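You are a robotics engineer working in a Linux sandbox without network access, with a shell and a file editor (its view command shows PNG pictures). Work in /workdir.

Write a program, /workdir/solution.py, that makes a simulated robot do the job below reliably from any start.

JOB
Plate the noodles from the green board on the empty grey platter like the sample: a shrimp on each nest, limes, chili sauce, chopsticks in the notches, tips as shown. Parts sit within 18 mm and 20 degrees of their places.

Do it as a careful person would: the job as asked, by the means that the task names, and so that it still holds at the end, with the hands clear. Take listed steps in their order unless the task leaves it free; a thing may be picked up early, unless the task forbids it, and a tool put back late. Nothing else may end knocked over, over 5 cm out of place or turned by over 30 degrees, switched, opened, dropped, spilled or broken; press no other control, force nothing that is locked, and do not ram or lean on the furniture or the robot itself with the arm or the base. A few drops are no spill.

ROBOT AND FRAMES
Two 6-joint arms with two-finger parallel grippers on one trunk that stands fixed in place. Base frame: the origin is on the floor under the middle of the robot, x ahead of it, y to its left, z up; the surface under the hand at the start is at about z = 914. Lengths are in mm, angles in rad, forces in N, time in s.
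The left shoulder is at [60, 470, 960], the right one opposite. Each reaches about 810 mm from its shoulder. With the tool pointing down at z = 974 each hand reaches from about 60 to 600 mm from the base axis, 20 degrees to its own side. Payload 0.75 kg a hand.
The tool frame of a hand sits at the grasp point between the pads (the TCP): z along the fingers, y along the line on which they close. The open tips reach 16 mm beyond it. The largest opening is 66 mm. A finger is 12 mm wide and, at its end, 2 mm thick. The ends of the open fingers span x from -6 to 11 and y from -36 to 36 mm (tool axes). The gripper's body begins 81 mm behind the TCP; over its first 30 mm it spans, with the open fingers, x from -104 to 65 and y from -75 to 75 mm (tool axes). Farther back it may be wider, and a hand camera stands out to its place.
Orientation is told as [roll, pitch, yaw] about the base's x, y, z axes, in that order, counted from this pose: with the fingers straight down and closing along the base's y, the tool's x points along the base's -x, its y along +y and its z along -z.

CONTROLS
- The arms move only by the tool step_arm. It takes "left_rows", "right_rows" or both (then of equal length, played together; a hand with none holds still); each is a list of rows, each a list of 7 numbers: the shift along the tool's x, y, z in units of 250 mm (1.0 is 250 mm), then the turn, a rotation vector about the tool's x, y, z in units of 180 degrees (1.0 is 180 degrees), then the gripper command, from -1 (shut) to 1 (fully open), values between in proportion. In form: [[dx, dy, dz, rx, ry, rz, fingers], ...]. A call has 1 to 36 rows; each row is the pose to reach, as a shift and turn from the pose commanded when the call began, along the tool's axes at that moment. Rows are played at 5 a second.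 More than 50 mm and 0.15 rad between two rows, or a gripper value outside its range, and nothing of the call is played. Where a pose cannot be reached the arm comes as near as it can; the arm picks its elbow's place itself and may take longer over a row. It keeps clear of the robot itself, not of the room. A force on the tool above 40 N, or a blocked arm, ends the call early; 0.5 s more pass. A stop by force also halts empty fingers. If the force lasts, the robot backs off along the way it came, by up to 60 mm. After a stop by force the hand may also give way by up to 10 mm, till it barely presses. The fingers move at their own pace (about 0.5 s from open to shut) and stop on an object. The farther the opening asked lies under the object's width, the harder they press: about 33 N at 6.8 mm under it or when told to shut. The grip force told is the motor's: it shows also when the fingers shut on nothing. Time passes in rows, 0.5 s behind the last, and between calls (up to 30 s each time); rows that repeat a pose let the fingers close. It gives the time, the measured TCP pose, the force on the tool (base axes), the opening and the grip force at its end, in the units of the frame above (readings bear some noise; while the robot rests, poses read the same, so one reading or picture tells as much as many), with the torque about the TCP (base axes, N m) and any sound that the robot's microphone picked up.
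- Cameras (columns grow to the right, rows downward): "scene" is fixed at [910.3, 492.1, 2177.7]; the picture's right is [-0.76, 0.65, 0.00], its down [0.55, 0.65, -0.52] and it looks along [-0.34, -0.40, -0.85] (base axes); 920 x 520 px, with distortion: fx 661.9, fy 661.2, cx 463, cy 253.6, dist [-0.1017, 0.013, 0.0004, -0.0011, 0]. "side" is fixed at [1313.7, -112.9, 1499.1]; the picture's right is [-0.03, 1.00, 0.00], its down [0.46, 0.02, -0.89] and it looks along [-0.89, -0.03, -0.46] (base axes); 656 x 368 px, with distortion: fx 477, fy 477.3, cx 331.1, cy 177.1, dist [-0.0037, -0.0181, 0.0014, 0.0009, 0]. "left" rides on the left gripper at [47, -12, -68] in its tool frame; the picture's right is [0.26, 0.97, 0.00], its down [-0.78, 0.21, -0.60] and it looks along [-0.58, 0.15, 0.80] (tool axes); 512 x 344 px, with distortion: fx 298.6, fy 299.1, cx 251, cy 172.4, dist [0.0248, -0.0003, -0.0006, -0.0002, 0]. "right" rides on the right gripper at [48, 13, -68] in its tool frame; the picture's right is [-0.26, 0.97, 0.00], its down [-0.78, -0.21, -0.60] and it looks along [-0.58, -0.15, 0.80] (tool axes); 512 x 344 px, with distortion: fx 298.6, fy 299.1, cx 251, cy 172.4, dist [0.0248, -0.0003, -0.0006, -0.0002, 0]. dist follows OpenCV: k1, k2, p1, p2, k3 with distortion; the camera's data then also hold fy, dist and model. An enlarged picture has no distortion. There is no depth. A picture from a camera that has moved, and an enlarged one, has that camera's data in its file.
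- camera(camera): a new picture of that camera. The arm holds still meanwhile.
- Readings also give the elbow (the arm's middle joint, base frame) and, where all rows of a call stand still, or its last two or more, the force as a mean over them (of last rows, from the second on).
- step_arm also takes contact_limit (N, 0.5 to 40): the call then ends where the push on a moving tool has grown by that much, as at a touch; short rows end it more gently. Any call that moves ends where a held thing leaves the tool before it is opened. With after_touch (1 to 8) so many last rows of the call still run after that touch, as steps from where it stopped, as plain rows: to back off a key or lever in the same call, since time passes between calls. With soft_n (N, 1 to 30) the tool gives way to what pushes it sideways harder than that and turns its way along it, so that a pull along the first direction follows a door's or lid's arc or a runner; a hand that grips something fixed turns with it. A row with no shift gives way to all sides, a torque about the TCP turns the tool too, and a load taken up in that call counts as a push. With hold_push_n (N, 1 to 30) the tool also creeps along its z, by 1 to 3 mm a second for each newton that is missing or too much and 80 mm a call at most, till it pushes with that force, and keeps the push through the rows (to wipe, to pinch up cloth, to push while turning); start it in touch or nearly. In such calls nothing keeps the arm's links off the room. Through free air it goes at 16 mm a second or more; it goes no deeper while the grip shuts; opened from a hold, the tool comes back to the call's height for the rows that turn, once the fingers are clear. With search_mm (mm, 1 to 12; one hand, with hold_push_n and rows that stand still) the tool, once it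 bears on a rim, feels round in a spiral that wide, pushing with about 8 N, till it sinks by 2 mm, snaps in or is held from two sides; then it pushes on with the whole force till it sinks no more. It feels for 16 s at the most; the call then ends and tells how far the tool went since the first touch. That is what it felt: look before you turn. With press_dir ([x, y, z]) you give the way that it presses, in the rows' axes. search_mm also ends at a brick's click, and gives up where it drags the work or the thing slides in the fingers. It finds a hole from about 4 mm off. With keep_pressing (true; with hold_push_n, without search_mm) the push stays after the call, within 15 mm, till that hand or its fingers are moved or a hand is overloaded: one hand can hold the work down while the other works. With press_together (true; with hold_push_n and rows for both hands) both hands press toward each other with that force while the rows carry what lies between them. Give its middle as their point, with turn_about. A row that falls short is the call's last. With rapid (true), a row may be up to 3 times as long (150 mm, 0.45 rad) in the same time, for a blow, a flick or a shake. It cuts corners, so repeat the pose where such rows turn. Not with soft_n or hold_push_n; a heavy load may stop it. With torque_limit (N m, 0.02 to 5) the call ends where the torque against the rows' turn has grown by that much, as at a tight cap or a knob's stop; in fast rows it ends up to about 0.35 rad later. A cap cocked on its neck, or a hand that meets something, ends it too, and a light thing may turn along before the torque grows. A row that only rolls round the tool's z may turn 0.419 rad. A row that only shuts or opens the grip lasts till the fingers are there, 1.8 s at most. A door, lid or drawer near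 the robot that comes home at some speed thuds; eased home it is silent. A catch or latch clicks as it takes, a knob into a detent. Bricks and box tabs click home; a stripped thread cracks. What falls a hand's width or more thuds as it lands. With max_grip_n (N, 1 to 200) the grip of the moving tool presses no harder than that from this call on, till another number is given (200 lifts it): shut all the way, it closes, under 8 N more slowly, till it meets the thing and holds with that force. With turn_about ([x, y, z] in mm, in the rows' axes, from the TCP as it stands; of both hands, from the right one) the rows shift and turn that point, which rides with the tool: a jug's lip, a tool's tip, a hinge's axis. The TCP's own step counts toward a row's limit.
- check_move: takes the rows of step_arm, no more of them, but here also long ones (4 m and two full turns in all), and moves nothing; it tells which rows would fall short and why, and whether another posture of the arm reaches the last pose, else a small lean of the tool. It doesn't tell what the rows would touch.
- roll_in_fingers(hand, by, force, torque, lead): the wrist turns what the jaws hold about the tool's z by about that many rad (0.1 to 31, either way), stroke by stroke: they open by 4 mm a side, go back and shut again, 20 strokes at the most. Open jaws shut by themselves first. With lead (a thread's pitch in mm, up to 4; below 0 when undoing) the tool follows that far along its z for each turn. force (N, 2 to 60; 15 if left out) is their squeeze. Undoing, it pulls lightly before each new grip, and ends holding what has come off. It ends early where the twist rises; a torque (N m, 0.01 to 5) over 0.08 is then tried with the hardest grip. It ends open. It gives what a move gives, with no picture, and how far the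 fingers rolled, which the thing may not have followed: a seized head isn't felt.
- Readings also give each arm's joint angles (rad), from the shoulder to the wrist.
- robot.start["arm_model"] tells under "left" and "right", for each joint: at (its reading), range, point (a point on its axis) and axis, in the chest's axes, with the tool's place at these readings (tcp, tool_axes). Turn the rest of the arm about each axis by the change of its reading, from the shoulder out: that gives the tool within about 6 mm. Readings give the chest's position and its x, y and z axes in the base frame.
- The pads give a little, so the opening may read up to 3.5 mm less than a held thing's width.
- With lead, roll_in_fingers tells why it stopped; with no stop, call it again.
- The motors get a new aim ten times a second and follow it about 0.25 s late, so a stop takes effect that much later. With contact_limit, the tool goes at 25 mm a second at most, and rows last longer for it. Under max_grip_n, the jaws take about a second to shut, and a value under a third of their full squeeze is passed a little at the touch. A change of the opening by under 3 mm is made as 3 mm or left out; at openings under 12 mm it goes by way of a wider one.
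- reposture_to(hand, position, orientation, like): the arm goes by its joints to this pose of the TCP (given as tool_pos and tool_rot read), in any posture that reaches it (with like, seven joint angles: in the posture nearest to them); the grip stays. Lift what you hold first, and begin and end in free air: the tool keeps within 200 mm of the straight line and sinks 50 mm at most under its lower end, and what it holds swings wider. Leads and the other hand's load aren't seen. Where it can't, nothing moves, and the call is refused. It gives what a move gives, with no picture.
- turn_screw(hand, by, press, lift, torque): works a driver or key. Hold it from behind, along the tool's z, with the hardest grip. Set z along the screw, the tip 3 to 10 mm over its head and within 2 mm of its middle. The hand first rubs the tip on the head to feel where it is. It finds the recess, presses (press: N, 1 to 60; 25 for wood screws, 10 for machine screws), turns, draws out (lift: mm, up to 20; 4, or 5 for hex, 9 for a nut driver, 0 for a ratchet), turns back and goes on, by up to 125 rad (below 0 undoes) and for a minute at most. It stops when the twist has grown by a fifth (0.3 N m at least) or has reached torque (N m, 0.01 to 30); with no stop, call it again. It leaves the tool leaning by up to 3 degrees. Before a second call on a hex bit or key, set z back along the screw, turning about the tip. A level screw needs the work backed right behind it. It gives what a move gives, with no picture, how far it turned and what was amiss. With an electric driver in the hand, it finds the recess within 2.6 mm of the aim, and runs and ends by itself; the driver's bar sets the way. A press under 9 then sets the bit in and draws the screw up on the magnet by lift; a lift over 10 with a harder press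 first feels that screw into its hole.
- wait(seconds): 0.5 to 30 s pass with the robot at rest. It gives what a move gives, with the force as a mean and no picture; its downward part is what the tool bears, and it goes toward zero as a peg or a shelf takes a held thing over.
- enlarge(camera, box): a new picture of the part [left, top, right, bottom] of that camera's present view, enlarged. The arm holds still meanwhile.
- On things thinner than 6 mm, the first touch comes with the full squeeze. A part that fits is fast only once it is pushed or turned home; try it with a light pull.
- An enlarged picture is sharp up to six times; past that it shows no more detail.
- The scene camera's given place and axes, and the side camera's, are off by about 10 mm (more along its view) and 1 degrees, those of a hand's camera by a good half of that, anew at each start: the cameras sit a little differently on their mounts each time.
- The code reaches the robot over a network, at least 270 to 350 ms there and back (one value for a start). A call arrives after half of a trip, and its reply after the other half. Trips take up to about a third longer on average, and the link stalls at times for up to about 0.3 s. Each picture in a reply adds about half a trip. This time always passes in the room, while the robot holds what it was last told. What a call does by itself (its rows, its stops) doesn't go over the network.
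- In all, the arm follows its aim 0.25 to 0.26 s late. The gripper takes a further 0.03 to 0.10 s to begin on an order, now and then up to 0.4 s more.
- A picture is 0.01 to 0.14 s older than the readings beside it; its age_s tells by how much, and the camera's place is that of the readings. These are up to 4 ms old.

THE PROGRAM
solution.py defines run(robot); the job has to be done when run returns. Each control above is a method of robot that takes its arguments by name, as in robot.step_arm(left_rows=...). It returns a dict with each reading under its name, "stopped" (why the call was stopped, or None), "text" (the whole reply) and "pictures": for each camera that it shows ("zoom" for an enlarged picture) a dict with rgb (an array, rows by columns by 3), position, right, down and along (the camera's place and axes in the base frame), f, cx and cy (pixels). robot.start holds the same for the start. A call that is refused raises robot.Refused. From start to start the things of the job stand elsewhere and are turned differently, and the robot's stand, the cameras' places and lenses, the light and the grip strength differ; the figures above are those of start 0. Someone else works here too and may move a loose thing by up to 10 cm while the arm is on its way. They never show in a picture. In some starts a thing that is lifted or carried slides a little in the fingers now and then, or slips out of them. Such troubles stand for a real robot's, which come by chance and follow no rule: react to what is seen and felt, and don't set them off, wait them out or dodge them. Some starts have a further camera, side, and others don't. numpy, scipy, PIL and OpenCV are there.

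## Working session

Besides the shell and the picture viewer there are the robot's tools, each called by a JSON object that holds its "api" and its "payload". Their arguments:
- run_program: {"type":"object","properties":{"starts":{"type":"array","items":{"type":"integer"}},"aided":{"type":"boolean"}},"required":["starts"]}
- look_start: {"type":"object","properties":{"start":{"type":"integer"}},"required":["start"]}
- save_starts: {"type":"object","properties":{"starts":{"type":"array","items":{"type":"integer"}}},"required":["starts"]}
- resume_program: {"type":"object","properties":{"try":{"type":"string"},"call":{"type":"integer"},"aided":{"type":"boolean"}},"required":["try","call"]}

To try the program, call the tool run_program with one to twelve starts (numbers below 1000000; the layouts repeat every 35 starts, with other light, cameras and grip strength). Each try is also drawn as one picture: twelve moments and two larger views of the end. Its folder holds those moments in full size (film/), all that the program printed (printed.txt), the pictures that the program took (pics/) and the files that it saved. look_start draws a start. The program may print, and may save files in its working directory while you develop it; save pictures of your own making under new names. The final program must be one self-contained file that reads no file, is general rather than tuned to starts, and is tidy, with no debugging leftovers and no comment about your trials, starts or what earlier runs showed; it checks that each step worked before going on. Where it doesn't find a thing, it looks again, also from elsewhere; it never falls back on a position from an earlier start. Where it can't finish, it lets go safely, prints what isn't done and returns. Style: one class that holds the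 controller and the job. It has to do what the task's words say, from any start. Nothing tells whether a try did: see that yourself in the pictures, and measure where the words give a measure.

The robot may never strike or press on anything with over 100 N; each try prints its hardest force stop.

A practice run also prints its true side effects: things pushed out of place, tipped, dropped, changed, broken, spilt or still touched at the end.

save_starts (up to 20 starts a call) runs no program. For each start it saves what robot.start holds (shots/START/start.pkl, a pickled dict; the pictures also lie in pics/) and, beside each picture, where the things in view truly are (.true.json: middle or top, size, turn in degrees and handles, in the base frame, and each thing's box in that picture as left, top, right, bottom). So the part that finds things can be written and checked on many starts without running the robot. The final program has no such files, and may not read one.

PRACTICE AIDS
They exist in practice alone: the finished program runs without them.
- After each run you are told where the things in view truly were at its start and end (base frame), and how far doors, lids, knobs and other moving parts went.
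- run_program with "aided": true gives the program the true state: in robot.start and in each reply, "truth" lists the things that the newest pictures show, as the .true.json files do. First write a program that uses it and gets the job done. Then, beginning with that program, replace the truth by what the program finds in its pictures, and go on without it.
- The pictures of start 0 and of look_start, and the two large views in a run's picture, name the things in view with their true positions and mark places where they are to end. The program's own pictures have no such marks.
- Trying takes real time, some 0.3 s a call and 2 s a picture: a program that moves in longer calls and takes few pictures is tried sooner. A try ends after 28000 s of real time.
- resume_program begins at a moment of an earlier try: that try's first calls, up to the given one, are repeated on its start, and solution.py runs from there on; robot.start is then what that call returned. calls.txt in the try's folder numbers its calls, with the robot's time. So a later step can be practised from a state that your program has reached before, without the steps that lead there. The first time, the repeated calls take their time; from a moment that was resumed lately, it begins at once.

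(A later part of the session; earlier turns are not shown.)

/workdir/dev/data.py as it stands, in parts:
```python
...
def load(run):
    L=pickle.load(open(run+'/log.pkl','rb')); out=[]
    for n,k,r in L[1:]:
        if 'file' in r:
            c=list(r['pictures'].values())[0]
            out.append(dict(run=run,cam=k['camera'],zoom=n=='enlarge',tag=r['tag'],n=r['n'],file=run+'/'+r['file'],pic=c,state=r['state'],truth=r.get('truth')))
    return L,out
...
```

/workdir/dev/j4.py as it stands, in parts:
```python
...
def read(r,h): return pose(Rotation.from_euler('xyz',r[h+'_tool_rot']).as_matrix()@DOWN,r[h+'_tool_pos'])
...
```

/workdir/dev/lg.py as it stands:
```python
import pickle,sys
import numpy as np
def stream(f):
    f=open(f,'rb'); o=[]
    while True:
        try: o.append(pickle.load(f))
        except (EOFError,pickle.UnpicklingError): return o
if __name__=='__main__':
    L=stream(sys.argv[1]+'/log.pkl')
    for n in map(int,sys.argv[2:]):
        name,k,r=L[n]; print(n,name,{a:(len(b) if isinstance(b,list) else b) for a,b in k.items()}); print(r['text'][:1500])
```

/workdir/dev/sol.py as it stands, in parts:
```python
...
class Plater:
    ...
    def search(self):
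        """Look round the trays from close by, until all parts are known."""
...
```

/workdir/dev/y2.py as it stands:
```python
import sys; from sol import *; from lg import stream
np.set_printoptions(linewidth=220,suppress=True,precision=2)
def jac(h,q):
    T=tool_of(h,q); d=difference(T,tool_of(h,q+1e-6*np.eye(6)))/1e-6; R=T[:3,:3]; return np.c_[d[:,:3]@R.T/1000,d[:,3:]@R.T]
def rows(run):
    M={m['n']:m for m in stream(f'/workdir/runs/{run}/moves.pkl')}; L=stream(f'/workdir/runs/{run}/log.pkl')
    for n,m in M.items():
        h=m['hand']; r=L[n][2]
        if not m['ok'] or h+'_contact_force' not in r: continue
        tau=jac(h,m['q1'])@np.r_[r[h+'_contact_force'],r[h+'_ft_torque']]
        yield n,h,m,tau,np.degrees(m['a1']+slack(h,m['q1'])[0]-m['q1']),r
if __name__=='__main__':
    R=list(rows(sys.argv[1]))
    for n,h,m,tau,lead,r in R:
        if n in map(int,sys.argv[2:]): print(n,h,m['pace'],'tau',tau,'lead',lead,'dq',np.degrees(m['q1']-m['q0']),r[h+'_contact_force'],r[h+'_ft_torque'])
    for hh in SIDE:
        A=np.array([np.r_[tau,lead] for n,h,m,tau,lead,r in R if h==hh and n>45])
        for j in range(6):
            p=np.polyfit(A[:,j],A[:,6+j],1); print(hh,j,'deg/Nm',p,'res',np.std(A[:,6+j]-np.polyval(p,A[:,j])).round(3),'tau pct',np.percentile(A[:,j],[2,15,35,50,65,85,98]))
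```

```bash
cd /workdir; awk -F'[][ ]' '$2>=300 && $2<=400' runs/020_start8/dbg.txt | cut -c1-210 | head -120
```

```text
[300 756s]    move r 6 to [520.   64.2 950.8] err [-0.3 -0.6 -1.9] 0.1 up -0.2 w 20.4 8.0   
[301 757s]    move r 6 to [520.   64.2 950.8] err [-0.   1.4 -0.1] 0.3 up -1.0 w 20.4 7.4   
[302 759s]    move r 3 to [520.   64.2 943.8] err [-0.9  0.6 -0.4] 0.5 up 0.9 w 20.0 7.5   
[303 760s]    fingers 31.4 -> 31.1 0.2 
[304 762s]    move r 10 to [492.7  46.5 982. ] err [-0.   0.   0.6] 0.3 up 0.3 w 31.1 0.1   
[305 762s]   see right b6  
[306 771s]    move r 42 to [ 250. -700. 1140.] err [-0.3  2.3  1.6] 0.4 up -1.0 w 31.1 0.1   
[307 771s]   see scene p10 b10 
[308 771s]   see scene b10 
[308 771s] PLACES xxxxxx----- missing [] real 998s
[308 771s] MOVE lime left relay cost 6.7 [524.5  71.4 934.4] lean 0 -> [330.    0.  924.4] err [-0.   0.3  0.4] yaw 0 tilt 0/0
[308 771s]   grip w52.0 tilt 16 at [520.7  79.  941.3]
[310 784s]    move l 36 to [514.7  90.8 987.4] err [ 0.1 -1.5  0.2] 0.2 up -1.7 w 63.6 0.1   
[311 784s]   see left b10  
[311 784s]   grip w52.0 tilt 16 at [520.2  78.9 941.3]
[312 786s]    move l 8 to [515.7  87.7 975.9] err [0.4 1.1 0.2] 0.1 up 1.9 w 63.6 0.0   
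[313 788s]    move l 6 to [520.2  78.9 943.3] err [0.6 1.5 1. ] 0.3 up 2.2 w 63.6 0.1   
[314 790s]    move l 6 to [520.2  78.9 943.3] err [ 0.2  1.5 -2.8] 0.1 up 5.9 w 63.6 0.0   
[315 791s]    move l 6 to [520.2  78.9 943.3] err [ 0.5 -0.2  2. ] 0.2 up -1.8 w 63.6 0.1   
[316 792s]    move l 3 to [520.2  78.9 939.8] err [ 0.2 -0.   1.1] 0.3 up 1.5 w 63.6 0.0   
[317 793s]    move l 3 to [520.2  78.9 938.3] err [ 0.1 -0.1  2.3] 0.3 up 0.9 w 63.6 0.1   
[318 794s]    move l 3 to [520.2  78.9 936.8] err [0.  0.  3.8] 0.3 up 2.3 w 63.6 0.4   
[319 796s]    move l 3 to [520.2  78.9 935.3] err [0.2 0.1 5.2] 0.5 up 7.5 w 63.6 0.4   
[320 798s]    fingers 0 -> 50.3 7.8 
[321 800s]    move l 3 to [520.9  79.  949.6] err [-0.4  0.9 -3.2] 0.5 up -1.5 w 49.6 8.4   
[322 801s]    fingers 0 -> 49.6 8.0 
[323 806s]    move l 24 to [337.5   3.6 945.6] err [-1.6 -0.1 -1.2] 0.4 up 0.5 w 49.6 8.5   
[324 806s]   held lime shift(tool) [-1.3  0.   2.3] turn [ 0.4 -0.9  1.2] m0.89 e0.95 err [-0.6  1.2 -3.2] yaw 0 tilt 1/0
[324 806s]   see left b10 
[325 808s]    move l 6 to [336.9   3.3 939.1] err [-0.1  0.8  0.4] 0.2 up -0.5 w 49.6 8.3   
[326 810s]    move l 3 to [336.9   3.3 932.1] err [0.3 1.  1.4] 0.3 up 0.6 w 49.6 8.5   
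[327 811s]    fingers 61.3 -> 61.8 0.0 
[328 813s]    move l 10 to [350.   11.2 980.8] err [ 0.5 -0.4  0.9] 0.2 up -1.4 w 61.8 0.0   
[329 813s]   see left b10  
[330 821s]    move l 42 to [ 250.  700. 1140.] err [-0.2  0.7  2. ] 0.2 up 0.3 w 61.8 0.1   
[331 821s]   see scene p10 b10 
[332 821s]   see scene b10 
[332 821s] PLACES xxxxxx----- missing [] real 1069s
[332 821s] MOVE lime right final cost 0.1 [330.7  -0.2 924.4] lean 0 -> [ 382.6 -274.   930.4] err [ 0.1 -0.8  0.4] yaw -0 tilt 0/0
[332 821s]   grip w21.5 tilt 7 at [326.7   0.8 933.4]
[333 833s]    move r 36 to [321.7  -2.2 981.1] err [-0.8  0.5  3. ] 0.7 up -0.2 w 34.0 0.2   
[334 833s]   see right b10  
[334 833s]   grip w21.5 tilt 7 at [326.7   0.8 933.4]
[335 835s]    move r 8 to [323.   -1.4 969.2] err [ 1.5 -0.8  0.4] 0.3 up -0.2 w 34.0 0.1   
[336 837s]    move r 6 to [326.7   0.8 935.4] err [ 0.6 -0.2  2.9] 0.1 up 1.7 w 34.0 0.0   
[337 838s]    move r 6 to [326.7   0.8 935.4] err [ 0.9 -0.7  1.7] 0.2 up 1.1 w 34.0 0.1   
[338 839s]    move r 6 to [326.7   0.8 935.4] err [-0.3  0.   0.7] 0.1 up 0.8 w 34.0 0.2   
[339 840s]    move r 3 to [326.7   0.8 931.9] err [-0.3  0.3  1. ] 0.2 up 0.4 w 34.0 0.0   
[340 841s]    move r 3 to [326.7   0.8 930.4] err [-0.3  0.4  2. ] 0.2 up 4.8 w 34.0 0.3   
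[341 844s]    fingers 0 -> 20.7 7.8 
[342 846s]    move r 3 to [325.9   1.9 940.5] err [ 1.7  2.7 10.8] 1.3 up -0.0 w 0.0 2.4 stopped in row 4 (right hand): the held thing left the tool; the comma  
[343 847s]    fingers 0 -> 0.0 2.2 
[344 849s]    fingers 33.5 -> 34.0 0.0 
[345 851s]    move r 10 to [ 321.5   -0.4 1000.8] err [ 1.1  0.7 10.1] 1.4 up -1.4 w 34.0 0.0   
[345 851s] PICK FAILED
[346 858s]    move r 42 to [ 250. -700. 1140.] err [-1.8  1.4  0.4] 0.3 up 0.0 w 34.0 0.0   
[347 858s]   see scene p10 b10  
[348 858s]   see scene b10 
[348 858s] PLACES xxxxxx----- missing [] real 1101s
[348 858s] MOVE lime right final cost 0.5 [333.2   2.3 924.4] lean 0 -> [ 382.8 -274.3  930.4] err [ 0.4 -0.9  0.4] yaw 1 tilt 0/0
[348 858s]   grip w21.5 tilt 7 at [332.1  -1.6 933.4]
[349 869s]    move r 36 to [327.   -4.6 981.1] err [-2.9  0.6  0.6] 0.5 up -1.1 w 34.0 0.0   
[350 869s]   see right p10 b10  
[350 869s] PICK FAILED
[351 878s]    move r 42 to [ 250. -700. 1140.] err [ 0.4 -0.8  1.1] 0.4 up -0.5 w 34.0 0.1   
[352 878s]   see scene p10 b10 
[353 878s]   see scene b10  
[353 878s] PLACES xxxxxx----- missing [] real 1122s
[353 878s] MOVE lime right final cost 0.1 [289.5  43.8 924.4] lean 0 -> [ 383.  -274.6  930.4] err [-0.6 -0.5  0.4] yaw 0 tilt 0/0
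[353 878s]   grip w21.5 tilt 7 at [285.6  44.9 933.4]
[355 891s]    move r 36 to [280.5  42.  981.1] err [-2.7  1.2  2.5] 0.5 up -1.0 w 34.0 0.0   
[356 891s]   see right b10  
[356 891s]   grip w21.5 tilt 7 at [285.9  45.3 933.4]
[357 893s]    move r 8 to [282.   43.2 969.2] err [ 1.1 -0.6  2.4] 0.2 up 1.0 w 34.0 0.0   
[358 895s]    move r 6 to [285.9  45.3 935.4] err [1.2 0.7 0.7] 0.2 up 1.1 w 34.0 0.0   
[359 896s]    move r 6 to [285.9  45.3 935.4] err [ 1.  -0.6  0.4] 0.3 up 0.8 w 34.0 0.1   
[360 898s]    move r 3 to [285.9  45.3 931.9] err [-0.5  0.7  0.5] 0.3 up 3.6 w 34.0 0.0   
[361 900s]    fingers 0 -> 20.7 8.2 
[362 902s]    move r 3 to [283.9  45.9 940.6] err [ 1.2  0.4 10.2] 1.3 up 0.2 w 0.0 17.4 stopped in row 3 (right hand): the held thing left the tool; the comma  
[363 904s]    fingers 0 -> 0.0 17.6 
[364 906s]    fingers 33.5 -> 34.0 0.0 
[365 908s]    move r 10 to [ 279.4   41.7 1000.4] err [-0.1 -0.1  9.7] 1.4 up -1.1 w 34.0 0.0   
[365 908s] PICK FAILED
[366 916s]    move r 42 to [ 250. -700. 1140.] err [-1.2  0.2 -0.8] 0.3 up -0.6 w 34.0 0.0   
[367 916s]   see scene p10 b10 
[368 916s]   see scene b10 
[368 916s] PLACES xxxxxx----- missing [] real 1156s
[368 916s] MOVE lime right final cost 0.6 [289.6  45.  924.4] lean 0 -> [ 382.9 -274.6  930.4] err [-0.5 -0.3  0.4] yaw -0 tilt 0/0
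[368 916s]   grip w21.5 tilt 7 at [288.3  41.1 933.4]
[370 928s]    move r 36 to [283.2  38.3 981.1] err [-1.9  2.8  4.1] 0.4 up 0.3 w 34.0 0.0   
[371 928s]   see right p10 b10  
[371 928s]   grip w21.5 tilt 7 at [288.8  41.4 933.4]
[372 931s]    move r 8 to [285.   39.3 969.2] err [ 1.  -1.5  1.8] 0.4 up 1.8 w 34.0 0.0   
[373 933s]    move r 6 to [288.8  41.4 935.4] err [ 0.4 -2.  -3.1] 0.6 up -1.9 w 34.0 0.1   
[374 934s]    move r 6 to [288.8  41.4 935.4] err [1.5 0.7 0.8] 0.2 up -2.0 w 34.0 0.1   
[375 935s]    move r 6 to [288.8  41.4 935.4] err [-0.7  0.1  1. ] 0.3 up 0.6 w 34.0 0.0   
[376 936s]    move r 3 to [288.8  41.4 931.9] err [0.1 0.1 0.8] 0.5 up 2.5 w 34.0 0.1   
[377 937s]    move r 3 to [288.8  41.4 930.4] err [0.1 0.1 2.3] 0.3 up 1.6 w 34.0 0.2   
[378 939s]    move r 3 to [288.8  41.4 928.9] err [0.2 0.  3.8] 0.3 up 5.3 w 34.0 0.1   
[379 941s]    fingers 0 -> 20.7 7.3 
[380 943s]    move r 3 to [287.7  42.  940.9] err [ 1.6  0.2 11.3] 1.0 up -0.3 w 0.0 17.1 stopped in row 4 (right hand): the held thing left the tool; the comma  
[381 944s]    fingers 0 -> 0.0 17.2 
[382 946s]    fingers 33.5 -> 34.0 0.0 
[383 948s]    move r 10 to [283.7  37.8 999.9] err [ 0.9  0.4 11. ] 1.4 up -2.5 w 34.0 0.0   
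[383 948s] PICK FAILED
[384 956s]    move r 42 to [ 250. -700. 1140.] err [-1.3  0.3  2.2] 0.7 up -0.3 w 34.0 0.0   
[385 956s]   see scene p10 b10 
[386 956s]   see scene b10 
[386 956s] PLACES xxxxxx----- missing [] real 1193s
[386 956s] MOVE lime right final cost 0.9 [289.3  45.7 924.4] lean 0 -> [ 382.9 -274.6  930.4] err [-0.8 -0.5  0.4] yaw -0 tilt 0/0
[386 956s]   grip w21.5 tilt 17 at [287.4  42.9 935. ]
[387 967s]    move r 36 to [288.6  28.6 980.8] err [-2.7  0.7  1.3] 0.4 up 0.5 w 34.0 0.1   
[388 967s]   see right b10  
[388 967s]   grip w21.5 tilt 17 at [287.7  43.5 935. ]
[389 969s]    move r 8 to [288.5  32.8 969.3] err [-0.5 -1.   0.6] 0.2 up 1.7 w 34.0 0.0   
[390 972s]    move r 6 to [287.7  43.5 937. ] err [ 1.2 -0.3 -0.4] 0.2 up 0.5 w 34.0 0.2   
[391 973s]    move r 3 to [287.7  43.5 933.5] err [0.5 0.1 0.8] 0.3 up 0.7 w 34.0 0.3   
[392 974s]    move r 3 to [287.7  43.5 932. ] err [0.5 0.  2.1] 0.2 up 3.7 w 34.0 0.1   
[393 976s]    fingers 0 -> 20.4 7.3 
[394 978s]    move r 3 to [287.4  43.7 942.2] err [ 1.4 -0.3  1.5] 0.5 up -1.2 w 11.8 7.5   
```

```bash
cd /workdir; cat dev/x4.py | cut -c1-260; cat > dev/z1.py <<'E'
import sys,re,glob
for d in sorted(sum([glob.glob(f'/workdir/runs/{a}*') for a in sys.argv[2:]],[])):
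    L=open(d+'/dbg.txt').read().split('\n'); cur=None
    def flush():
        if cur and cur['kind']==sys.argv[1] and 'w' in cur: print(d.split('_')[-1],cur['n'],cur['hand'],cur['pos'],cur['grip'],'up',cur.get('up'),'dz',cur.get('dz'),'w',cur['w'],cur.get('res','ok'))
    for l in L:
        if ' MOVE ' in l:
            flush(); w=l.split(); cur=dict(n=w[0][1:],kind=w[3],hand=w[4][0],pos=re.search(r'\[[^\]]*\] lean \d+',l[15:])[0])
        elif cur:
            if '  grip ' in l and 'w' not in cur: cur['grip']=' '.join(l.split()[3:6])+' z'+l.split()[-1]
            if '   move ' in l and 'w' not in cur: cur['up']=re.search(r'up (\S+)',l)[1]
            if 'fingers 0 ->' in l and 'w' not in cur: cur['w']=' '.join(l.split()[5:7])
            if 'PICK FAILED' in l: cur['res']='FAIL'
    flush()
E
python dev/z1.py lime 020 | cut -c1-150
```

```text
"""random grip trials on limes and shrimps, in many starts"""
from harness import *
from y2 import jac
def tau2(s,h): return (jac(h,joints_of(h,s.read_tool(h)))@np.r_[s.readings[h+'_contact_force'],s.readings[h+'_ft_torque']])[1]
def gripfor(s,hand,th,p):
    T=[]
    for flip in(0,np.pi):
        ax=about(Z,np.radians(p['bearing']))@about(X,np.radians(p['sway']))@about(Y,np.radians(p['tilt']))@DOWN@about(Z,flip)
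        t=pose(about(Z,heading(th.pose)),th.pose[:3,3])@pose(ax,p['site'])@pose(position=p.get('depth',0)*Z-TIP); q=fingers_at(t,p['opening'])
        d=(q[:,2]-height_at(s.ground,q)).min()-p['clear']; T.append(shifted(t,-d*Z) if d<0 or not p.get('depth') else t)
    T=np.array(T); c=s.strain(hand,shifted(T,.3*Z),p['opening'],p['width'],s.obstacles([t for t in s.things if t is not th]))
    c=c+.3*abs(s.joints_for(hand,T)[:,5]-joints_of(hand,s.read_tool(hand))[5])
    return T[c.argmin()] if np.isfinite(c.min()) else None
def trial(s,hand,th,p,home):
    s.focus=th; s.grip[hand]=2*p['opening']/OPEN-1; g=gripfor(s,hand,th,p)
    if not s.travel(hand,g@pose(position=-48*Z)): return
    s.look(hand,th)
    if not any(t is th for t in s.things): return
    g=gripfor(s,hand,th,p)
    if g is None: return
    start=th.pose.copy(); touch=p.get('over',0)
    s.move(hand,[g@pose(position=-36*Z)],8); s.settle(hand,shifted(g,2*(touch>0)*Z),6); t0=tau2(s,hand)
    if touch: s.move(hand,[shifted(g,-touch*Z)],3,touching=True)
    q=fingers_at(s.tool(hand),p['opening']); r=dict(p,hand=hand,cl=(q[:,2]-height_at(s.ground,q)).min(),e=(inverse(start)@s.tool(hand))[:3,3]-(inverse(start)@g)[:3,3],t0=t0,t1=tau2(s,hand),n=s.robot.n,floor=start[2,3])
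    ws=[s.set_fingers(hand,0,max_grip_n=p['force'])]; T0=s.tool(hand); r['f']=s.readings[hand+'_finger_force']; r['t2']=tau2(s,hand)
    s.things=[t for t in s.things if t is not th]; s.held=th; th.in_hand=ih=inverse(T0)@th.pose; th.width=ws[0]
    ok=ws[0]>5 and s.move(hand,[shifted(T0,9*Z)],3); ws.append(s.readings[hand+'_gripper_width']); res=0
    if ok and ws[-1]>5:
        res=1; ok=s.move(hand,[shifted(T0,16*Z)]+[shifted(T0,(a,b,16)) for a,b in((0,7),(0,-7),(7,0),(-7,0))*7]+[shifted(T0,16*Z)]*4,24); ws.append(s.readings[hand+'_gripper_width'])
        if not ok: r['row']=re.search(r'row (\d+)',s.readings['stopped'] or 'row 0')[1]
    if ok and ws[-1]>5:
        res=2; s.look(hand); r['turn']=difference(ih,th.in_hand); r['shift']=th.in_hand[:3,3]-ih[:3,3]; r['truth']=s.cmp(th)
        back=np.append(home-start[:2,3],0); back*=min(1,6/np.linalg.norm(back)); start=shifted(start,back)
        s.move(hand,[shifted(T0,back+9*Z),shifted(T0,back+6*Z),shifted(T0,back+.5*Z)],4,touching=True)
    r.update(res=res,ws=ws); pickle.dump(r,s.tf); s.tf.flush(); say('TRIAL',r)
    th.pose=start; s.things.append(th); s.let_go(hand,p['opening']); s.look(hand,th)
import re
def lime(rng):
    tilt=rng.choice([-40,-24,-8,0,8,24,40])
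    if rng.random()<.55: return dict(kind='lime',site=(0,1,-9),bearing=0,sway=rng.choice([-2,-6,-10,-14]),tilt=tilt,clear=1.3,over=rng.choice([1.5,4]),opening=33,width=21.5,force=rng.choice([4.5,6.5,9]))
    dy=rng.choice([-2.5,0,2.5]); return dict(kind='lime',site=(0,dy+np.interp(tilt,(-40,-20,10,40),(1.5,-1.3,-1.3,-7)),-9),dy=dy,bearing=90,sway=0,tilt=tilt,clear=1.3,over=rng.choice([1.5,4]),opening=66,width=52,force=rng.choice([4.5,6.5,9]))
def shrimp(rng):
    x,y,b,w=[(1,2.8,88,45),(1,-.6,101,45.5),(3.5,6,73,41),(-1.7,3.2,117,43),(1.3,12,0,17),(-8.7,9.8,30,15.5)][rng.integers(6)]
    return dict(kind='shrimp',site=(x,y,1),bearing=b,sway=0,tilt=rng.choice([-32,-16,0,16,32]),depth=rng.choice([3,7]),clear=2,opening=w+12,width=w,force=rng.choice([4,5.5]))
def run(robot,makers=(lime,lime,shrimp),until=1300):
    s=Dbg(Log(robot)); s.tf=open('trials.pkl','wb'); rng=np.random.default_rng(int(abs(robot.start['left_tool_pos'][0]*1000+robot.start['right_tool_pos'][1]*77)))
    try:
        s.calibrate(); s.survey(); homes={}; k=0
        while s.readings['t']<until and k<200:
            mk=makers[k//6%len(makers)]; k+=1
            for _ in range(25):
                p=mk(rng); c=[t for t in s.things if t.kind==p['kind'] and lean(t.pose)<.01]
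                c=[t for t in sorted(c,key=lambda t:np.linalg.norm(t.pose[:2,3]-shoulder('left')[:2])) if gripfor(s,'left',t,p) is not None]
                if c: break
            if not c or p['kind'] in s.missing() and k%6==0: s.survey(); continue
            trial(s,'left',c[0],p,homes.setdefault(id(c[0]),c[0].pose[:2,3]+.1))
    except Exception: say(traceback.format_exc()); print(traceback.format_exc()[-400:])
start0 222 l [496.2 378.1 929.9] lean 22 w21.5 tilt 24 z938.5] up 4.1 dz None w 21.5 6.7 FAIL
start0 238 l [498.  381.7 929.7] lean 23 w21.5 tilt 22 z937.1] up 11.9 dz None w 21.2 8.5 ok
start0 263 l [499.4 383.9 926.5] lean 20 w21.5 tilt 29 z] up 1.9 dz None w 20.6 5.5 ok
start0 289 r [347.7 -13.7 924.4] lean 0 w21.5 tilt 7 z933.4] up 5.5 dz None w 20.9 6.2 FAIL
start0 304 r [354.4 -15.2 924.4] lean 0 w21.5 tilt 17 z] up 8.7 dz None w 20.6 5.8 FAIL
start0 319 r [354.9 -12.7 924.4] lean 0 w21.5 tilt 11 z934.4] up 11.1 dz None w 20.3 6.5 FAIL
start0 335 r [355.7  -8.7 924.4] lean 0 w21.5 tilt 33 z935.1] up 4.3 dz None w 20.0 8.8 FAIL
start0 353 l [563.5  36.6 934.4] lean 0 w21.5 tilt 48 z943.9] up 6.9 dz None w 20.3 8.3 FAIL
start0 372 r [357.8  -5.1 924.4] lean 0 w21.5 tilt 40 z937.8] up 0.3 dz None w 16.8 6.4 FAIL
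start0 386 r [358.3  -4.1 924.4] lean 0 w21.5 tilt 40 z937.7] up -1.4 dz None w 15.1 5.4 FAIL
start0 399 l [563.1  31.9 934.4] lean 0 w21.5 tilt 48 z943.9] up 8.7 dz None w 20.6 6.0 FAIL
start0 457 r [356.3  -3.8 924.4] lean 0 w21.5 tilt 40 z934.2] up 3.6 dz None w 16.8 7.2 FAIL
start10 234 l [451.6  82.1 934.4] lean 0 w21.5 tilt 11 z944.4] up 7.1 dz None w 20.2 5.9 ok
start10 255 r [374.8 -16.5 924.4] lean 0 w21.5 tilt 7 z933.4] up 9.9 dz None w 20.8 6.3 ok
start10 276 l [568.6  34.2 934.4] lean 0 w21.5 tilt 33 z945.1] up 4.1 dz None w 20.2 7.7 ok
start10 334 r [434.9 -14.1 924.4] lean 0 w21.5 tilt 11 z934.4] up 4.8 dz None w 20.5 5.8 ok
start11 276 r [388.7  70.9 934.4] lean 0 w21.5 tilt 25 z945.2] up 4.4 dz None w 20.0 6.9 FAIL
start11 290 r [389.9  74.7 934.4] lean 0 w21.5 tilt 25 z942.9] up 8.9 dz None w 20.0 7.6 FAIL
start11 307 r [387.9  81.3 934.4] lean 0 w21.5 tilt 25 z945.2] up 4.0 dz None w 19.1 6.5 FAIL
start11 337 r [390.2  84.2 934.4] lean 0 w21.5 tilt 25 z945.2] up 7.3 dz None w 20.2 7.1 FAIL
start11 354 l [389.6  87.  934.4] lean 0 w21.5 tilt 7 z943.4] up 7.5 dz None w 20.9 7.3 FAIL
start11 369 r [392.   86.3 934.4] lean 0 w21.5 tilt 25 z942.9] up 6.6 dz None w 19.6 7.2 FAIL
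start11 386 r [394.4  97.8 934.4] lean 0 w21.5 tilt 33 z945.1] up 7.1 dz None w 20.2 7.9 FAIL
start11 405 r [392.5 101.6 934.4] lean 0 w21.5 tilt 33 z945.1] up 6.4 dz None w 20.2 7.6 FAIL
start11 420 l [392.2 105.1 934.4] lean 0 w21.5 tilt 7 z943.4] up 8.5 dz None w 20.9 7.5 FAIL
start11 436 l [391.2 107.  934.4] lean 0 w21.5 tilt 7 z943.4] up 5.9 dz None w 20.9 7.4 FAIL
start11 451 l [391.1 107.  934.4] lean 0 w21.5 tilt 17 z] up 6.8 dz None w 19.8 7.4 ok
start11 472 r [344.5  59.9 934.4] lean 0 w21.5 tilt 17 z] up 5.3 dz None w 20.2 7.5 FAIL
start11 490 r [344.3  62.9 934.4] lean 0 w21.5 tilt 17 z943.4] up 6.1 dz None w 20.0 7.1 FAIL
start11 509 r [343.8  69.4 934.4] lean 0 w21.5 tilt 17 z] up 9.7 dz None w 20.5 7.8 FAIL
start11 526 r [344.3  72.3 934.4] lean 0 w21.5 tilt 17 z943.4] up 3.9 dz None w 20.0 7.0 FAIL
start11 541 r [344.6  77.  934.4] lean 0 w21.5 tilt 17 z] up 8.2 dz None w 20.2 7.7 FAIL
start11 557 r [344.5  80.3 934.4] lean 0 w21.5 tilt 25 z945.2] up 4.7 dz None w 19.8 7.2 FAIL
start11 571 r [347.   90.3 934.4] lean 0 w21.5 tilt 25 z945.2] up 8.9 dz None w 20.2 6.8 FAIL
start11 585 r [349.3  93.3 934.4] lean 0 w21.5 tilt 25 z945.2] up 11.5 dz None w 20.0 7.2 FAIL
start11 602 r [351.2  98.6 934.4] lean 0 w21.5 tilt 33 z942.1] up 6.2 dz None w 19.8 7.3 FAIL
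start11 618 r [356.6 108.1 934.4] lean 0 w21.5 tilt 33 z945.1] up 3.8 dz None w 20.2 7.0 FAIL
start11 633 r [357.  112.1 934.4] lean 0 w21.5 tilt 33 z942.1] up 7.1 dz None w 19.8 7.5 FAIL
start11 650 l [367.  123.4 934.4] lean 0 w52.0 tilt 0 z941.3] up 10.4 dz None w 51.3 7.4 ok
start11 672 r [346.4  57.7 934.4] lean 0 w21.5 tilt 17 z943.4] up 7.8 dz None w 20.0 7.4 FAIL
start11 699 r [345.   63.  934.4] lean 0 w21.5 tilt 33 z945.1] up 6.8 dz None w 20.5 7.6 FAIL
start11 716 l [345.8  65.8 934.4] lean 0 w21.5 tilt 11 z944.4] up 6.5 dz None w 20.5 7.1 ok
start11 737 r [344.7  58.3 934.4] lean 0 w21.5 tilt 11 z943.6] up 6.7 dz None w 20.2 7.9 FAIL
start11 754 r [343.2  59.4 934.4] lean 0 w21.5 tilt 11 z944.4] up 10.6 dz None w 20.5 7.8 FAIL
start11 772 l [342.5  61.7 934.4] lean 0 w21.5 tilt 11 z944.4] up 6.1 dz None w 20.5 7.0 ok
start12 191 l [500.4 128.8 934.4] lean 0 w21.5 tilt 11 z944.4] up 10.1 dz None w 20.5 5.8 ok
start12 209 r [331.1  -1.5 924.4] lean 0 w21.5 tilt 7 z933.4] up 10.6 dz None w 21.3 6.6 FAIL
start12 225 r [332.   -0.2 924.4] lean 0 w21.5 tilt 11 z934.4] up 8.8 dz None w 20.0 8.0 ok
start12 251 l [415.1 149.1 934.4] lean 0 w21.5 tilt 7 z943.4] up 9.5 dz None w 20.9 7.8 ok
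start12 272 r [329.   -2.5 924.4] lean 0 w21.5 tilt 7 z933.4] up 2.1 dz None w 20.5 5.8 ok
start2 261 l [508.  110.8 934.4] lean 0 w21.5 tilt 25 z945.2] up 8.4 dz None w 20.1 7.6 ok
start2 280 l [615.1  65.7 934.4] lean 0 w21.5 tilt 41 z944.7] up -0.8 dz None w 20.1 7.7 ok
start2 301 r [327.4 -57.2 924.4] lean 0 w21.5 tilt 7 z933.4] up 6.2 dz None w 20.4 8.2 FAIL
start2 316 r [328.2 -55.9 924.4] lean 0 w21.5 tilt 11 z934.4] up 6.6 dz None w 20.4 8.1 ok
start3 223 l [286.5 442.4 924.4] lean 0 w21.5 tilt 17 z] up 6.0 dz None w 19.4 8.3 ok
start3 246 l [508.1 139.8 928.7] lean 30 w21.5 tilt 38 z938.3] up 6.2 dz None w 19.0 7.7 FAIL
start3 265 l [508.4 138.4 927.3] lean 29 w52.0 tilt 8 z934.4] up 1.1 dz None w 50.2 7.1 ok
start3 308 l [506.1 138.7 924.4] lean 0 w52.0 tilt 16 z932.8] up 4.6 dz None w 51.0 7.9 ok
start3 341 l [507.  138.5 924.4] lean 0 w52.0 tilt 0 z931.3] up 10.7 dz None w 51.3 8.0 ok
start3 363 l [504.4 138.6 927.2] lean 24 w52.0 tilt 0 z931.3] up 8.2 dz None w 51.7 6.7 ok
start5 294 r [311.5 159.9 930.9] lean 14 w21.5 tilt 43 z935.4] up -0.8 dz None w 20.0 7.4 ok
start5 313 r [ 395.3 -240.7  934.2] lean 20 w21.5 tilt 21 z944.4] up -0.2 dz None w 18.9 6.1 ok
start6 295 l [593.1  94.1 934.4] lean 0 w21.5 tilt 25 z942.9] up 9.9 dz None w 19.9 7.8 FAIL
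start6 313 l [592.1  88.3 934.4] lean 0 w21.5 tilt 25 z945.2] up 10.6 dz None w 19.9 8.1 FAIL
start6 332 l [580.8 182.4 934.4] lean 0 w21.5 tilt 33 z945.1] up 5.6 dz None w 19.9 7.5 ok
start6 353 r [387.1  -0.4 924.4] lean 0 w21.5 tilt 48 z933.9] up 4.9 dz None w 19.8 7.8 ok
start6 375 l [593.   87.  934.4] lean 0 w21.5 tilt 33 z945.1] up 6.5 dz None w 20.0 7.6 FAIL
start6 390 l [596.4  85.5 934.4] lean 0 w21.5 tilt 33 z945.1] up 4.5 dz None w 19.8 7.8 FAIL
start6 405 l [596.9  84.  934.4] lean 0 w21.5 tilt 33 z945.1] up 4.5 dz None w 19.8 7.6 FAIL
start6 423 l [600.2  82.4 934.4] lean 0 w21.5 tilt 33 z945.1] up 2.8 dz None w 21.8 7.2 FAIL
start8 281 r [525.1  71.4 934.4] lean 0 w21.5 tilt 41 z944.7] up 1.9 dz None w 20.4 8.3 ok
start8 308 l [524.5  71.4 934.4] lean 0 w52.0 tilt 16 z941.3] up 7.5 dz None w 50.3 7.8 ok
start8 332 r [330.7  -0.2 924.4] lean 0 w21.5 tilt 7 z933.4] up 4.8 dz None w 20.7 7.8 FAIL
start8 353 r [289.5  43.8 924.4] lean 0 w21.5 tilt 7 z933.4] up 3.6 dz None w 20.7 8.2 FAIL
start8 368 r [289.6  45.  924.4] lean 0 w21.5 tilt 7 z933.4] up 5.3 dz None w 20.7 7.3 FAIL
start8 386 r [289.3  45.7 924.4] lean 0 w21.5 tilt 17 z] up 3.7 dz None w 20.4 7.3 FAIL
start8 400 r [291.1  49.9 924.4] lean 0 w21.5 tilt 7 z933.4] up 12.0 dz None w 20.7 7.2 FAIL
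start8 417 r [294.7  53.  924.4] lean 0 w21.5 tilt 17 z933.4] up 7.8 dz None w 20.0 7.8 FAIL
start8 431 r [293.1  59.2 924.4] lean 0 w21.5 tilt 11 z934.4] up 5.7 dz None w 20.4 7.7 FAIL
start8 445 r [295.6  61.9 924.4] lean 0 w21.5 tilt 11 z933.6] up 10.2 dz None w 20.0 9.0 FAIL
start8 462 r [295.4  64.5 924.4] lean 0 w21.5 tilt 25 z935.2] up 4.5 dz None w 20.4 8.4 FAIL
start8 477 r [297.6  68.7 924.4] lean 0 w21.5 tilt 11 z934.4] up 11.6 dz None w 20.4 7.9 FAIL
start8 494 r [302.6  73.5 924.4] lean 0 w21.5 tilt 11 z933.6] up 7.7 dz None w 20.0 7.3 FAIL
start8 510 r [300.4  73.8 924.4] lean 0 w21.5 tilt 25 z932.9] up 4.6 dz None w 20.0 7.7 FAIL
start8 524 r [301.   77.4 924.4] lean 0 w21.5 tilt 17 z] up 5.9 dz None w 20.4 7.8 FAIL
start8 540 r [303.7  80.6 924.4] lean 0 w21.5 tilt 17 z] up 6.1 dz None w 20.4 7.8 FAIL
start8 559 r [306.8  84.9 924.4] lean 0 w21.5 tilt 17 z933.4] up 9.4 dz None w 20.0 7.2 FAIL
start8 574 r [306.3  90.  924.4] lean 0 w21.5 tilt 17 z] up 10.0 dz None w 20.0 8.2 FAIL
start8 590 r [305.6  93.4 924.4] lean 0 w21.5 tilt 25 z935.2] up 9.3 dz None w 20.0 8.7 FAIL
start8 605 r [304.6  94.3 924.4] lean 0 w21.5 tilt 17 z] up 4.0 dz None w 20.0 8.3 FAIL
start8 620 r [305.   97.1 924.4] lean 0 w21.5 tilt 40 z935.3] up -0.4 dz None w 17.8 7.9 FAIL
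start8 634 l [307.   95.1 924.4] lean 0 w21.5 tilt 9 z933.3] up 9.5 dz None w 20.4 7.6 FAIL
start8 651 r [307.   93.7 924.4] lean 0 w21.5 tilt 16 z935.3] up 1.3 dz None w 20.4 8.4 FAIL
start8 666 r [306.7  98.1 924.4] lean 0 w21.5 tilt 32 z935.5] up -0.3 dz None w 15.5 7.9 FAIL
start8 681 l [306.   98.6 924.4] lean 0 w21.5 tilt 9 z934.2] up 5.2 dz None w 20.4 8.2 FAIL
start8 698 r [307.6  96.3 924.3] lean 0 w21.5 tilt 16 z935.3] up 1.4 dz None w 20.4 6.5 FAIL
start8 711 l [306.7  96.4 924.4] lean 0 w21.5 tilt 17 z934.5] up 0.1 dz None w 15.2 7.3 FAIL
start8 723 l [306.6  96.5 924.4] lean 0 w21.5 tilt 9 z934.2] up 0.9 dz None w 18.1 6.8 FAIL
start8 737 r [308.6  92.7 924.4] lean 0 w21.5 tilt 39 z935.5] up 0.3 dz None w 16.6 7.3 FAIL
start8 752 r [308.5  91.2 924.4] lean 0 w21.5 tilt 17 z934.8] up 3.6 dz None w 20.4 7.9 FAIL
start8 782 r [307.7  96.  924.4] lean 1 w21.5 tilt 33 z934.6] up 7.8 dz None w 20.7 8.2 FAIL
start9 295 l [452.6  95.9 934.4] lean 0 w21.5 tilt 7 z943.4] up 5.4 dz None w 20.4 6.8 FAIL
start9 309 l [451.9  93.3 934.4] lean 0 w21.5 tilt 33 z945.1] up 3.5 dz None w 19.8 7.3 FAIL
start9 324 l [453.2  89.7 934.4] lean 0 w21.5 tilt 11 z944.4] up 7.1 dz None w 20.2 8.4 FAIL
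start9 340 l [457.5  89.4 934.4] lean 0 w21.5 tilt 41 z944.7] up 6.5 dz None w 19.9 6.6 FAIL
start9 354 l [459.8  87.7 934.4] lean 0 w21.5 tilt 17 z] up 7.7 dz None w 19.9 7.5 FAIL
start9 372 l [467.3  80.6 933.7] lean 15 w21.5 tilt 23 z942.9] up 1.3 dz None w 18.0 8.1 FAIL
start9 385 l [476.9  67.4 931.7] lean 7 w21.5 tilt 27 z941.8] up 1.0 dz None w 14.8 7.5 FAIL
start9 396 l [474.4  67.1 929.8] lean 15 w21.5 tilt 25 z938.2] up -2.7 dz None w 13.0 5.9 FAIL
start9 408 l [473.3  67.3 927.9] lean 17 w21.5 tilt 27 z939.4] up -0.7 dz None w 20.4 7.6 ok
start9 458 l [590.9 116.8 932. ] lean 15 w52.0 tilt 31 z938.8] up -0.2 dz None w 39.8 5.1 FAIL
```

```bash
cd /workdir; cat > dev/z2.py <<'E'
import glob,sys
sys.path.insert(0,'/workdir/dev')
from lg import stream
import numpy as np
for d in sorted(glob.glob('/workdir/runs/019*')):
    T=[t for t in stream(d+'/trials.pkl') if t['kind']=='lime']
    print(d[-8:], ' '.join(f"{'X' if t['bearing']==0 else 'L'}{t['sway'] if t['bearing']==0 else ''}/{t['force']}/{t['tilt']}:{t['res']}" for t in T if t['bearing']==0))
    print('     ', ' '.join(f"L{t['dy']}/{t['force']}/{t['tilt']}:{t['res']}" for t in T if t['bearing']==90))
E
python dev/z2.py; python - <<'E'
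import pickle
s=pickle.load(open('/workdir/shots/8/start.pkl','rb')); print(s['text'][:1500] if 'text' in s else s.keys())
E
```

```text
9_start0 X-10/4.5/-40:0 X-14/4.5/-40:0 X-6/6.5/-40:0 X-2/6.5/-40:0
      L-2.5/9.0/-40:2 L-2.5/6.5/-40:0
9_start1 X-6/9.0/-40:0 X-2/4.5/40:2 X-6/4.5/0:0 X-2/9.0/40:2 X-2/4.5/40:0
      L-2.5/6.5/-24:0 L0.0/6.5/-24:2 L2.5/4.5/-24:0 L0.0/6.5/0:2 L-2.5/4.5/-40:2 L2.5/4.5/0:2 L2.5/9.0/-40:2 L2.5/6.5/40:0 L2.5/9.0/8:0 L-2.5/6.5/-40:1
_start10 X-14/9.0/-24:2 X-2/6.5/-8:2 X-2/4.5/-24:2 X-10/6.5/-8:2 X-2/6.5/-8:2 X-14/6.5/-8:2 X-2/6.5/-8:2 X-2/4.5/0:2 X-6/6.5/-40:2 X-10/6.5/-40:2 X-10/4.5/40:2 X-6/9.0/-24:2 X-14/6.5/-40:2 X-2/4.5/0:0 X-14/4.5/-40:2 X-2/9.0/-40:2 X-14/4.5/40:2 X-14/6.5/40:2 X-6/6.5/-40:2 X-6/4.5/-8:2
      L-2.5/4.5/8:0 L2.5/6.5/8:0 L0.0/6.5/-8:2 L-2.5/4.5/-8:2 L2.5/9.0/24:0 L2.5/9.0/0:2 L0.0/9.0/24:0 L-2.5/4.5/-40:2 L2.5/9.0/24:2 L0.0/9.0/-24:2
_start12 X-10/4.5/24:2 X-14/6.5/24:2 X-10/4.5/0:0 X-2/4.5/24:2 X-10/6.5/40:2 X-6/4.5/40:2 X-6/9.0/40:2 X-6/4.5/40:2 X-2/6.5/24:2 X-10/9.0/40:2 X-2/9.0/8:2 X-6/6.5/40:2 X-6/4.5/0:2 X-14/9.0/24:2 X-10/4.5/40:2 X-2/4.5/40:2 X-14/6.5/40:2 X-6/6.5/40:2 X-6/6.5/0:2 X-10/9.0/40:2 X-6/9.0/24:2
      L-2.5/6.5/-24:0 L-2.5/4.5/-40:2 L-2.5/6.5/24:0 L2.5/4.5/8:2 L2.5/4.5/-8:2 L2.5/4.5/-24:0 L2.5/6.5/0:0 L2.5/9.0/0:2 L2.5/4.5/8:0 L0.0/4.5/0:2
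9_start2 X-6/4.5/-24:1
      L2.5/6.5/24:1 L2.5/4.5/8:0 L-2.5/9.0/40:2 L-2.5/6.5/24:0 L0.0/6.5/24:0
9_start3 X-6/9.0/-24:2 X-6/9.0/-40:0 X-2/9.0/24:0 X-2/9.0/8:1 X-10/6.5/8:2 X-14/4.5/8:0 X-10/6.5/8:0 X-6/6.5/0:0 X-6/6.5/-40:2 X-6/9.0/-24:2 X-14/4.5/0:0 X-14/4.5/-40:0 X-14/4.5/-40:0 X-10/9.0/-8:2
      L2.5/6.5/0:2 L2.5/6.5/40:1 L-2.5/4.5/24:1 L2.5/9.0/24:0 L2.5/6.5/24:1 L0.0/9.0/8:2 L-2.5/6.5/24:2 L2.5/4.5/8:0
9_start4 X-2/4.5/-8:0 X-2/9.0/-24:0 X-6/9.0/-40:2 X-14/4.5/-24:0
      
9_start5 X-14/4.5/40:2 X-6/9.0/24:2 X-6/9.0/0:2 X-2/4.5/-24:0 X-14/4.5/8:2 X-14/4.5/24:2 X-6/4.5/-8:2 X-14/9.0/40:2 X-10/6.5/-8:2 X-6/4.5/40:2 X-14/6.5/-24:0 X-2/9.0/40:2 X-6/4.5/-8:2 X-14/6.5/8:2 X-2/4.5/8:0 X-2/4.5/-8:0 X-2/6.5/0:0 X-6/9.0/0:2 X-14/4.5/24:2 X-14/6.5/40:2 X-2/4.5/24:2 X-10/6.5/-24:0 X-2/6.5/-8:2 X-2/4.5/-8:0
      L0.0/9.0/-24:0 L-2.5/9.0/24:0 L0.0/4.5/8:0 L-2.5/4.5/-8:1 L0.0/9.0/-24:2 L-2.5/9.0/8:0 L2.5/9.0/-40:0 L0.0/9.0/40:0 L-2.5/4.5/-40:2 L2.5/6.5/-40:0
9_start7 X-14/6.5/-24:2 X-2/9.0/-8:2 X-2/4.5/-8:0 X-6/4.5/24:2 X-14/6.5/-8:0 X-14/4.5/24:0 X-14/4.5/-24:2 X-6/6.5/-8:2 X-6/9.0/-40:2 X-6/6.5/24:2 X-10/9.0/0:2 X-6/6.5/0:2 X-6/6.5/-40:2 X-14/6.5/-8:0 X-10/4.5/-24:2 X-2/4.5/-8:0 X-10/4.5/0:0 X-14/9.0/8:2 X-6/6.5/-40:2 X-10/4.5/8:2
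      L2.5/6.5/-40:1 L2.5/4.5/-40:1 L0.0/6.5/-8:2 L2.5/4.5/-24:2 L-2.5/9.0/24:0 L0.0/4.5/-40:2 L0.0/6.5/-40:2 L2.5/9.0/-8:0 L-2.5/6.5/-24:2 L-2.5/9.0/0:1 L-2.5/6.5/0:2 L2.5/4.5/-40:2 L0.0/9.0/8:2
9_start8 X-6/9.0/40:2 X-6/6.5/40:2 X-2/9.0/40:2 X-6/6.5/40:2 X-2/9.0/24:0 X-10/9.0/40:2 X-6/4.5/24:2 X-10/6.5/40:2 X-2/4.5/40:0 X-2/9.0/40:2 X-2/9.0/40:1
      L-2.5/6.5/-24:2 L-2.5/9.0/-24:2 L0.0/4.5/-24:2 L-2.5/9.0/-40:2 L-2.5/6.5/-40:0 L2.5/9.0/-24:0 L2.5/6.5/-24:0 L2.5/6.5/-8:0
t: 0.0
left_tool_pos: [263.0, 644.0, 1120.9]
left_tool_rot: [-0.014, 0.017, 0.0]
left_contact_force: [0.3, 0.0, 0.2]
left_ft_torque: [-0.06, 0.01, 0.02]
left_gripper_width: 65.9
left_finger_force: 0.1
left_joint angles: [-0.709, -0.272, 0.0, 1.656, -0.002, 1.778, -0.709]
left_elbow: [42.0, 454.9, 1265.1]
right_tool_pos: [309.3, -171.1, 1125.8]
right_tool_rot: [-0.011, 0.005, 0.001]
right_contact_force: [0.4, 0.0, 0.0]
right_ft_torque: [0.01, 0.02, 0.03]
right_gripper_width: 65.9
right_finger_force: 0.1
right_joint angles: [0.878, 0.143, 0.0, 1.168, -0.002, 1.843, 0.874]
right_elbow: [124.7, -392.0, 1248.1]
chest position: [-0.1, -0.1, 959.7]
chest axes: [[1.0, -0.0002, 0.0], [0.0002, 1.0, 0.0], [0.0, 0.0, 1.0]]
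```

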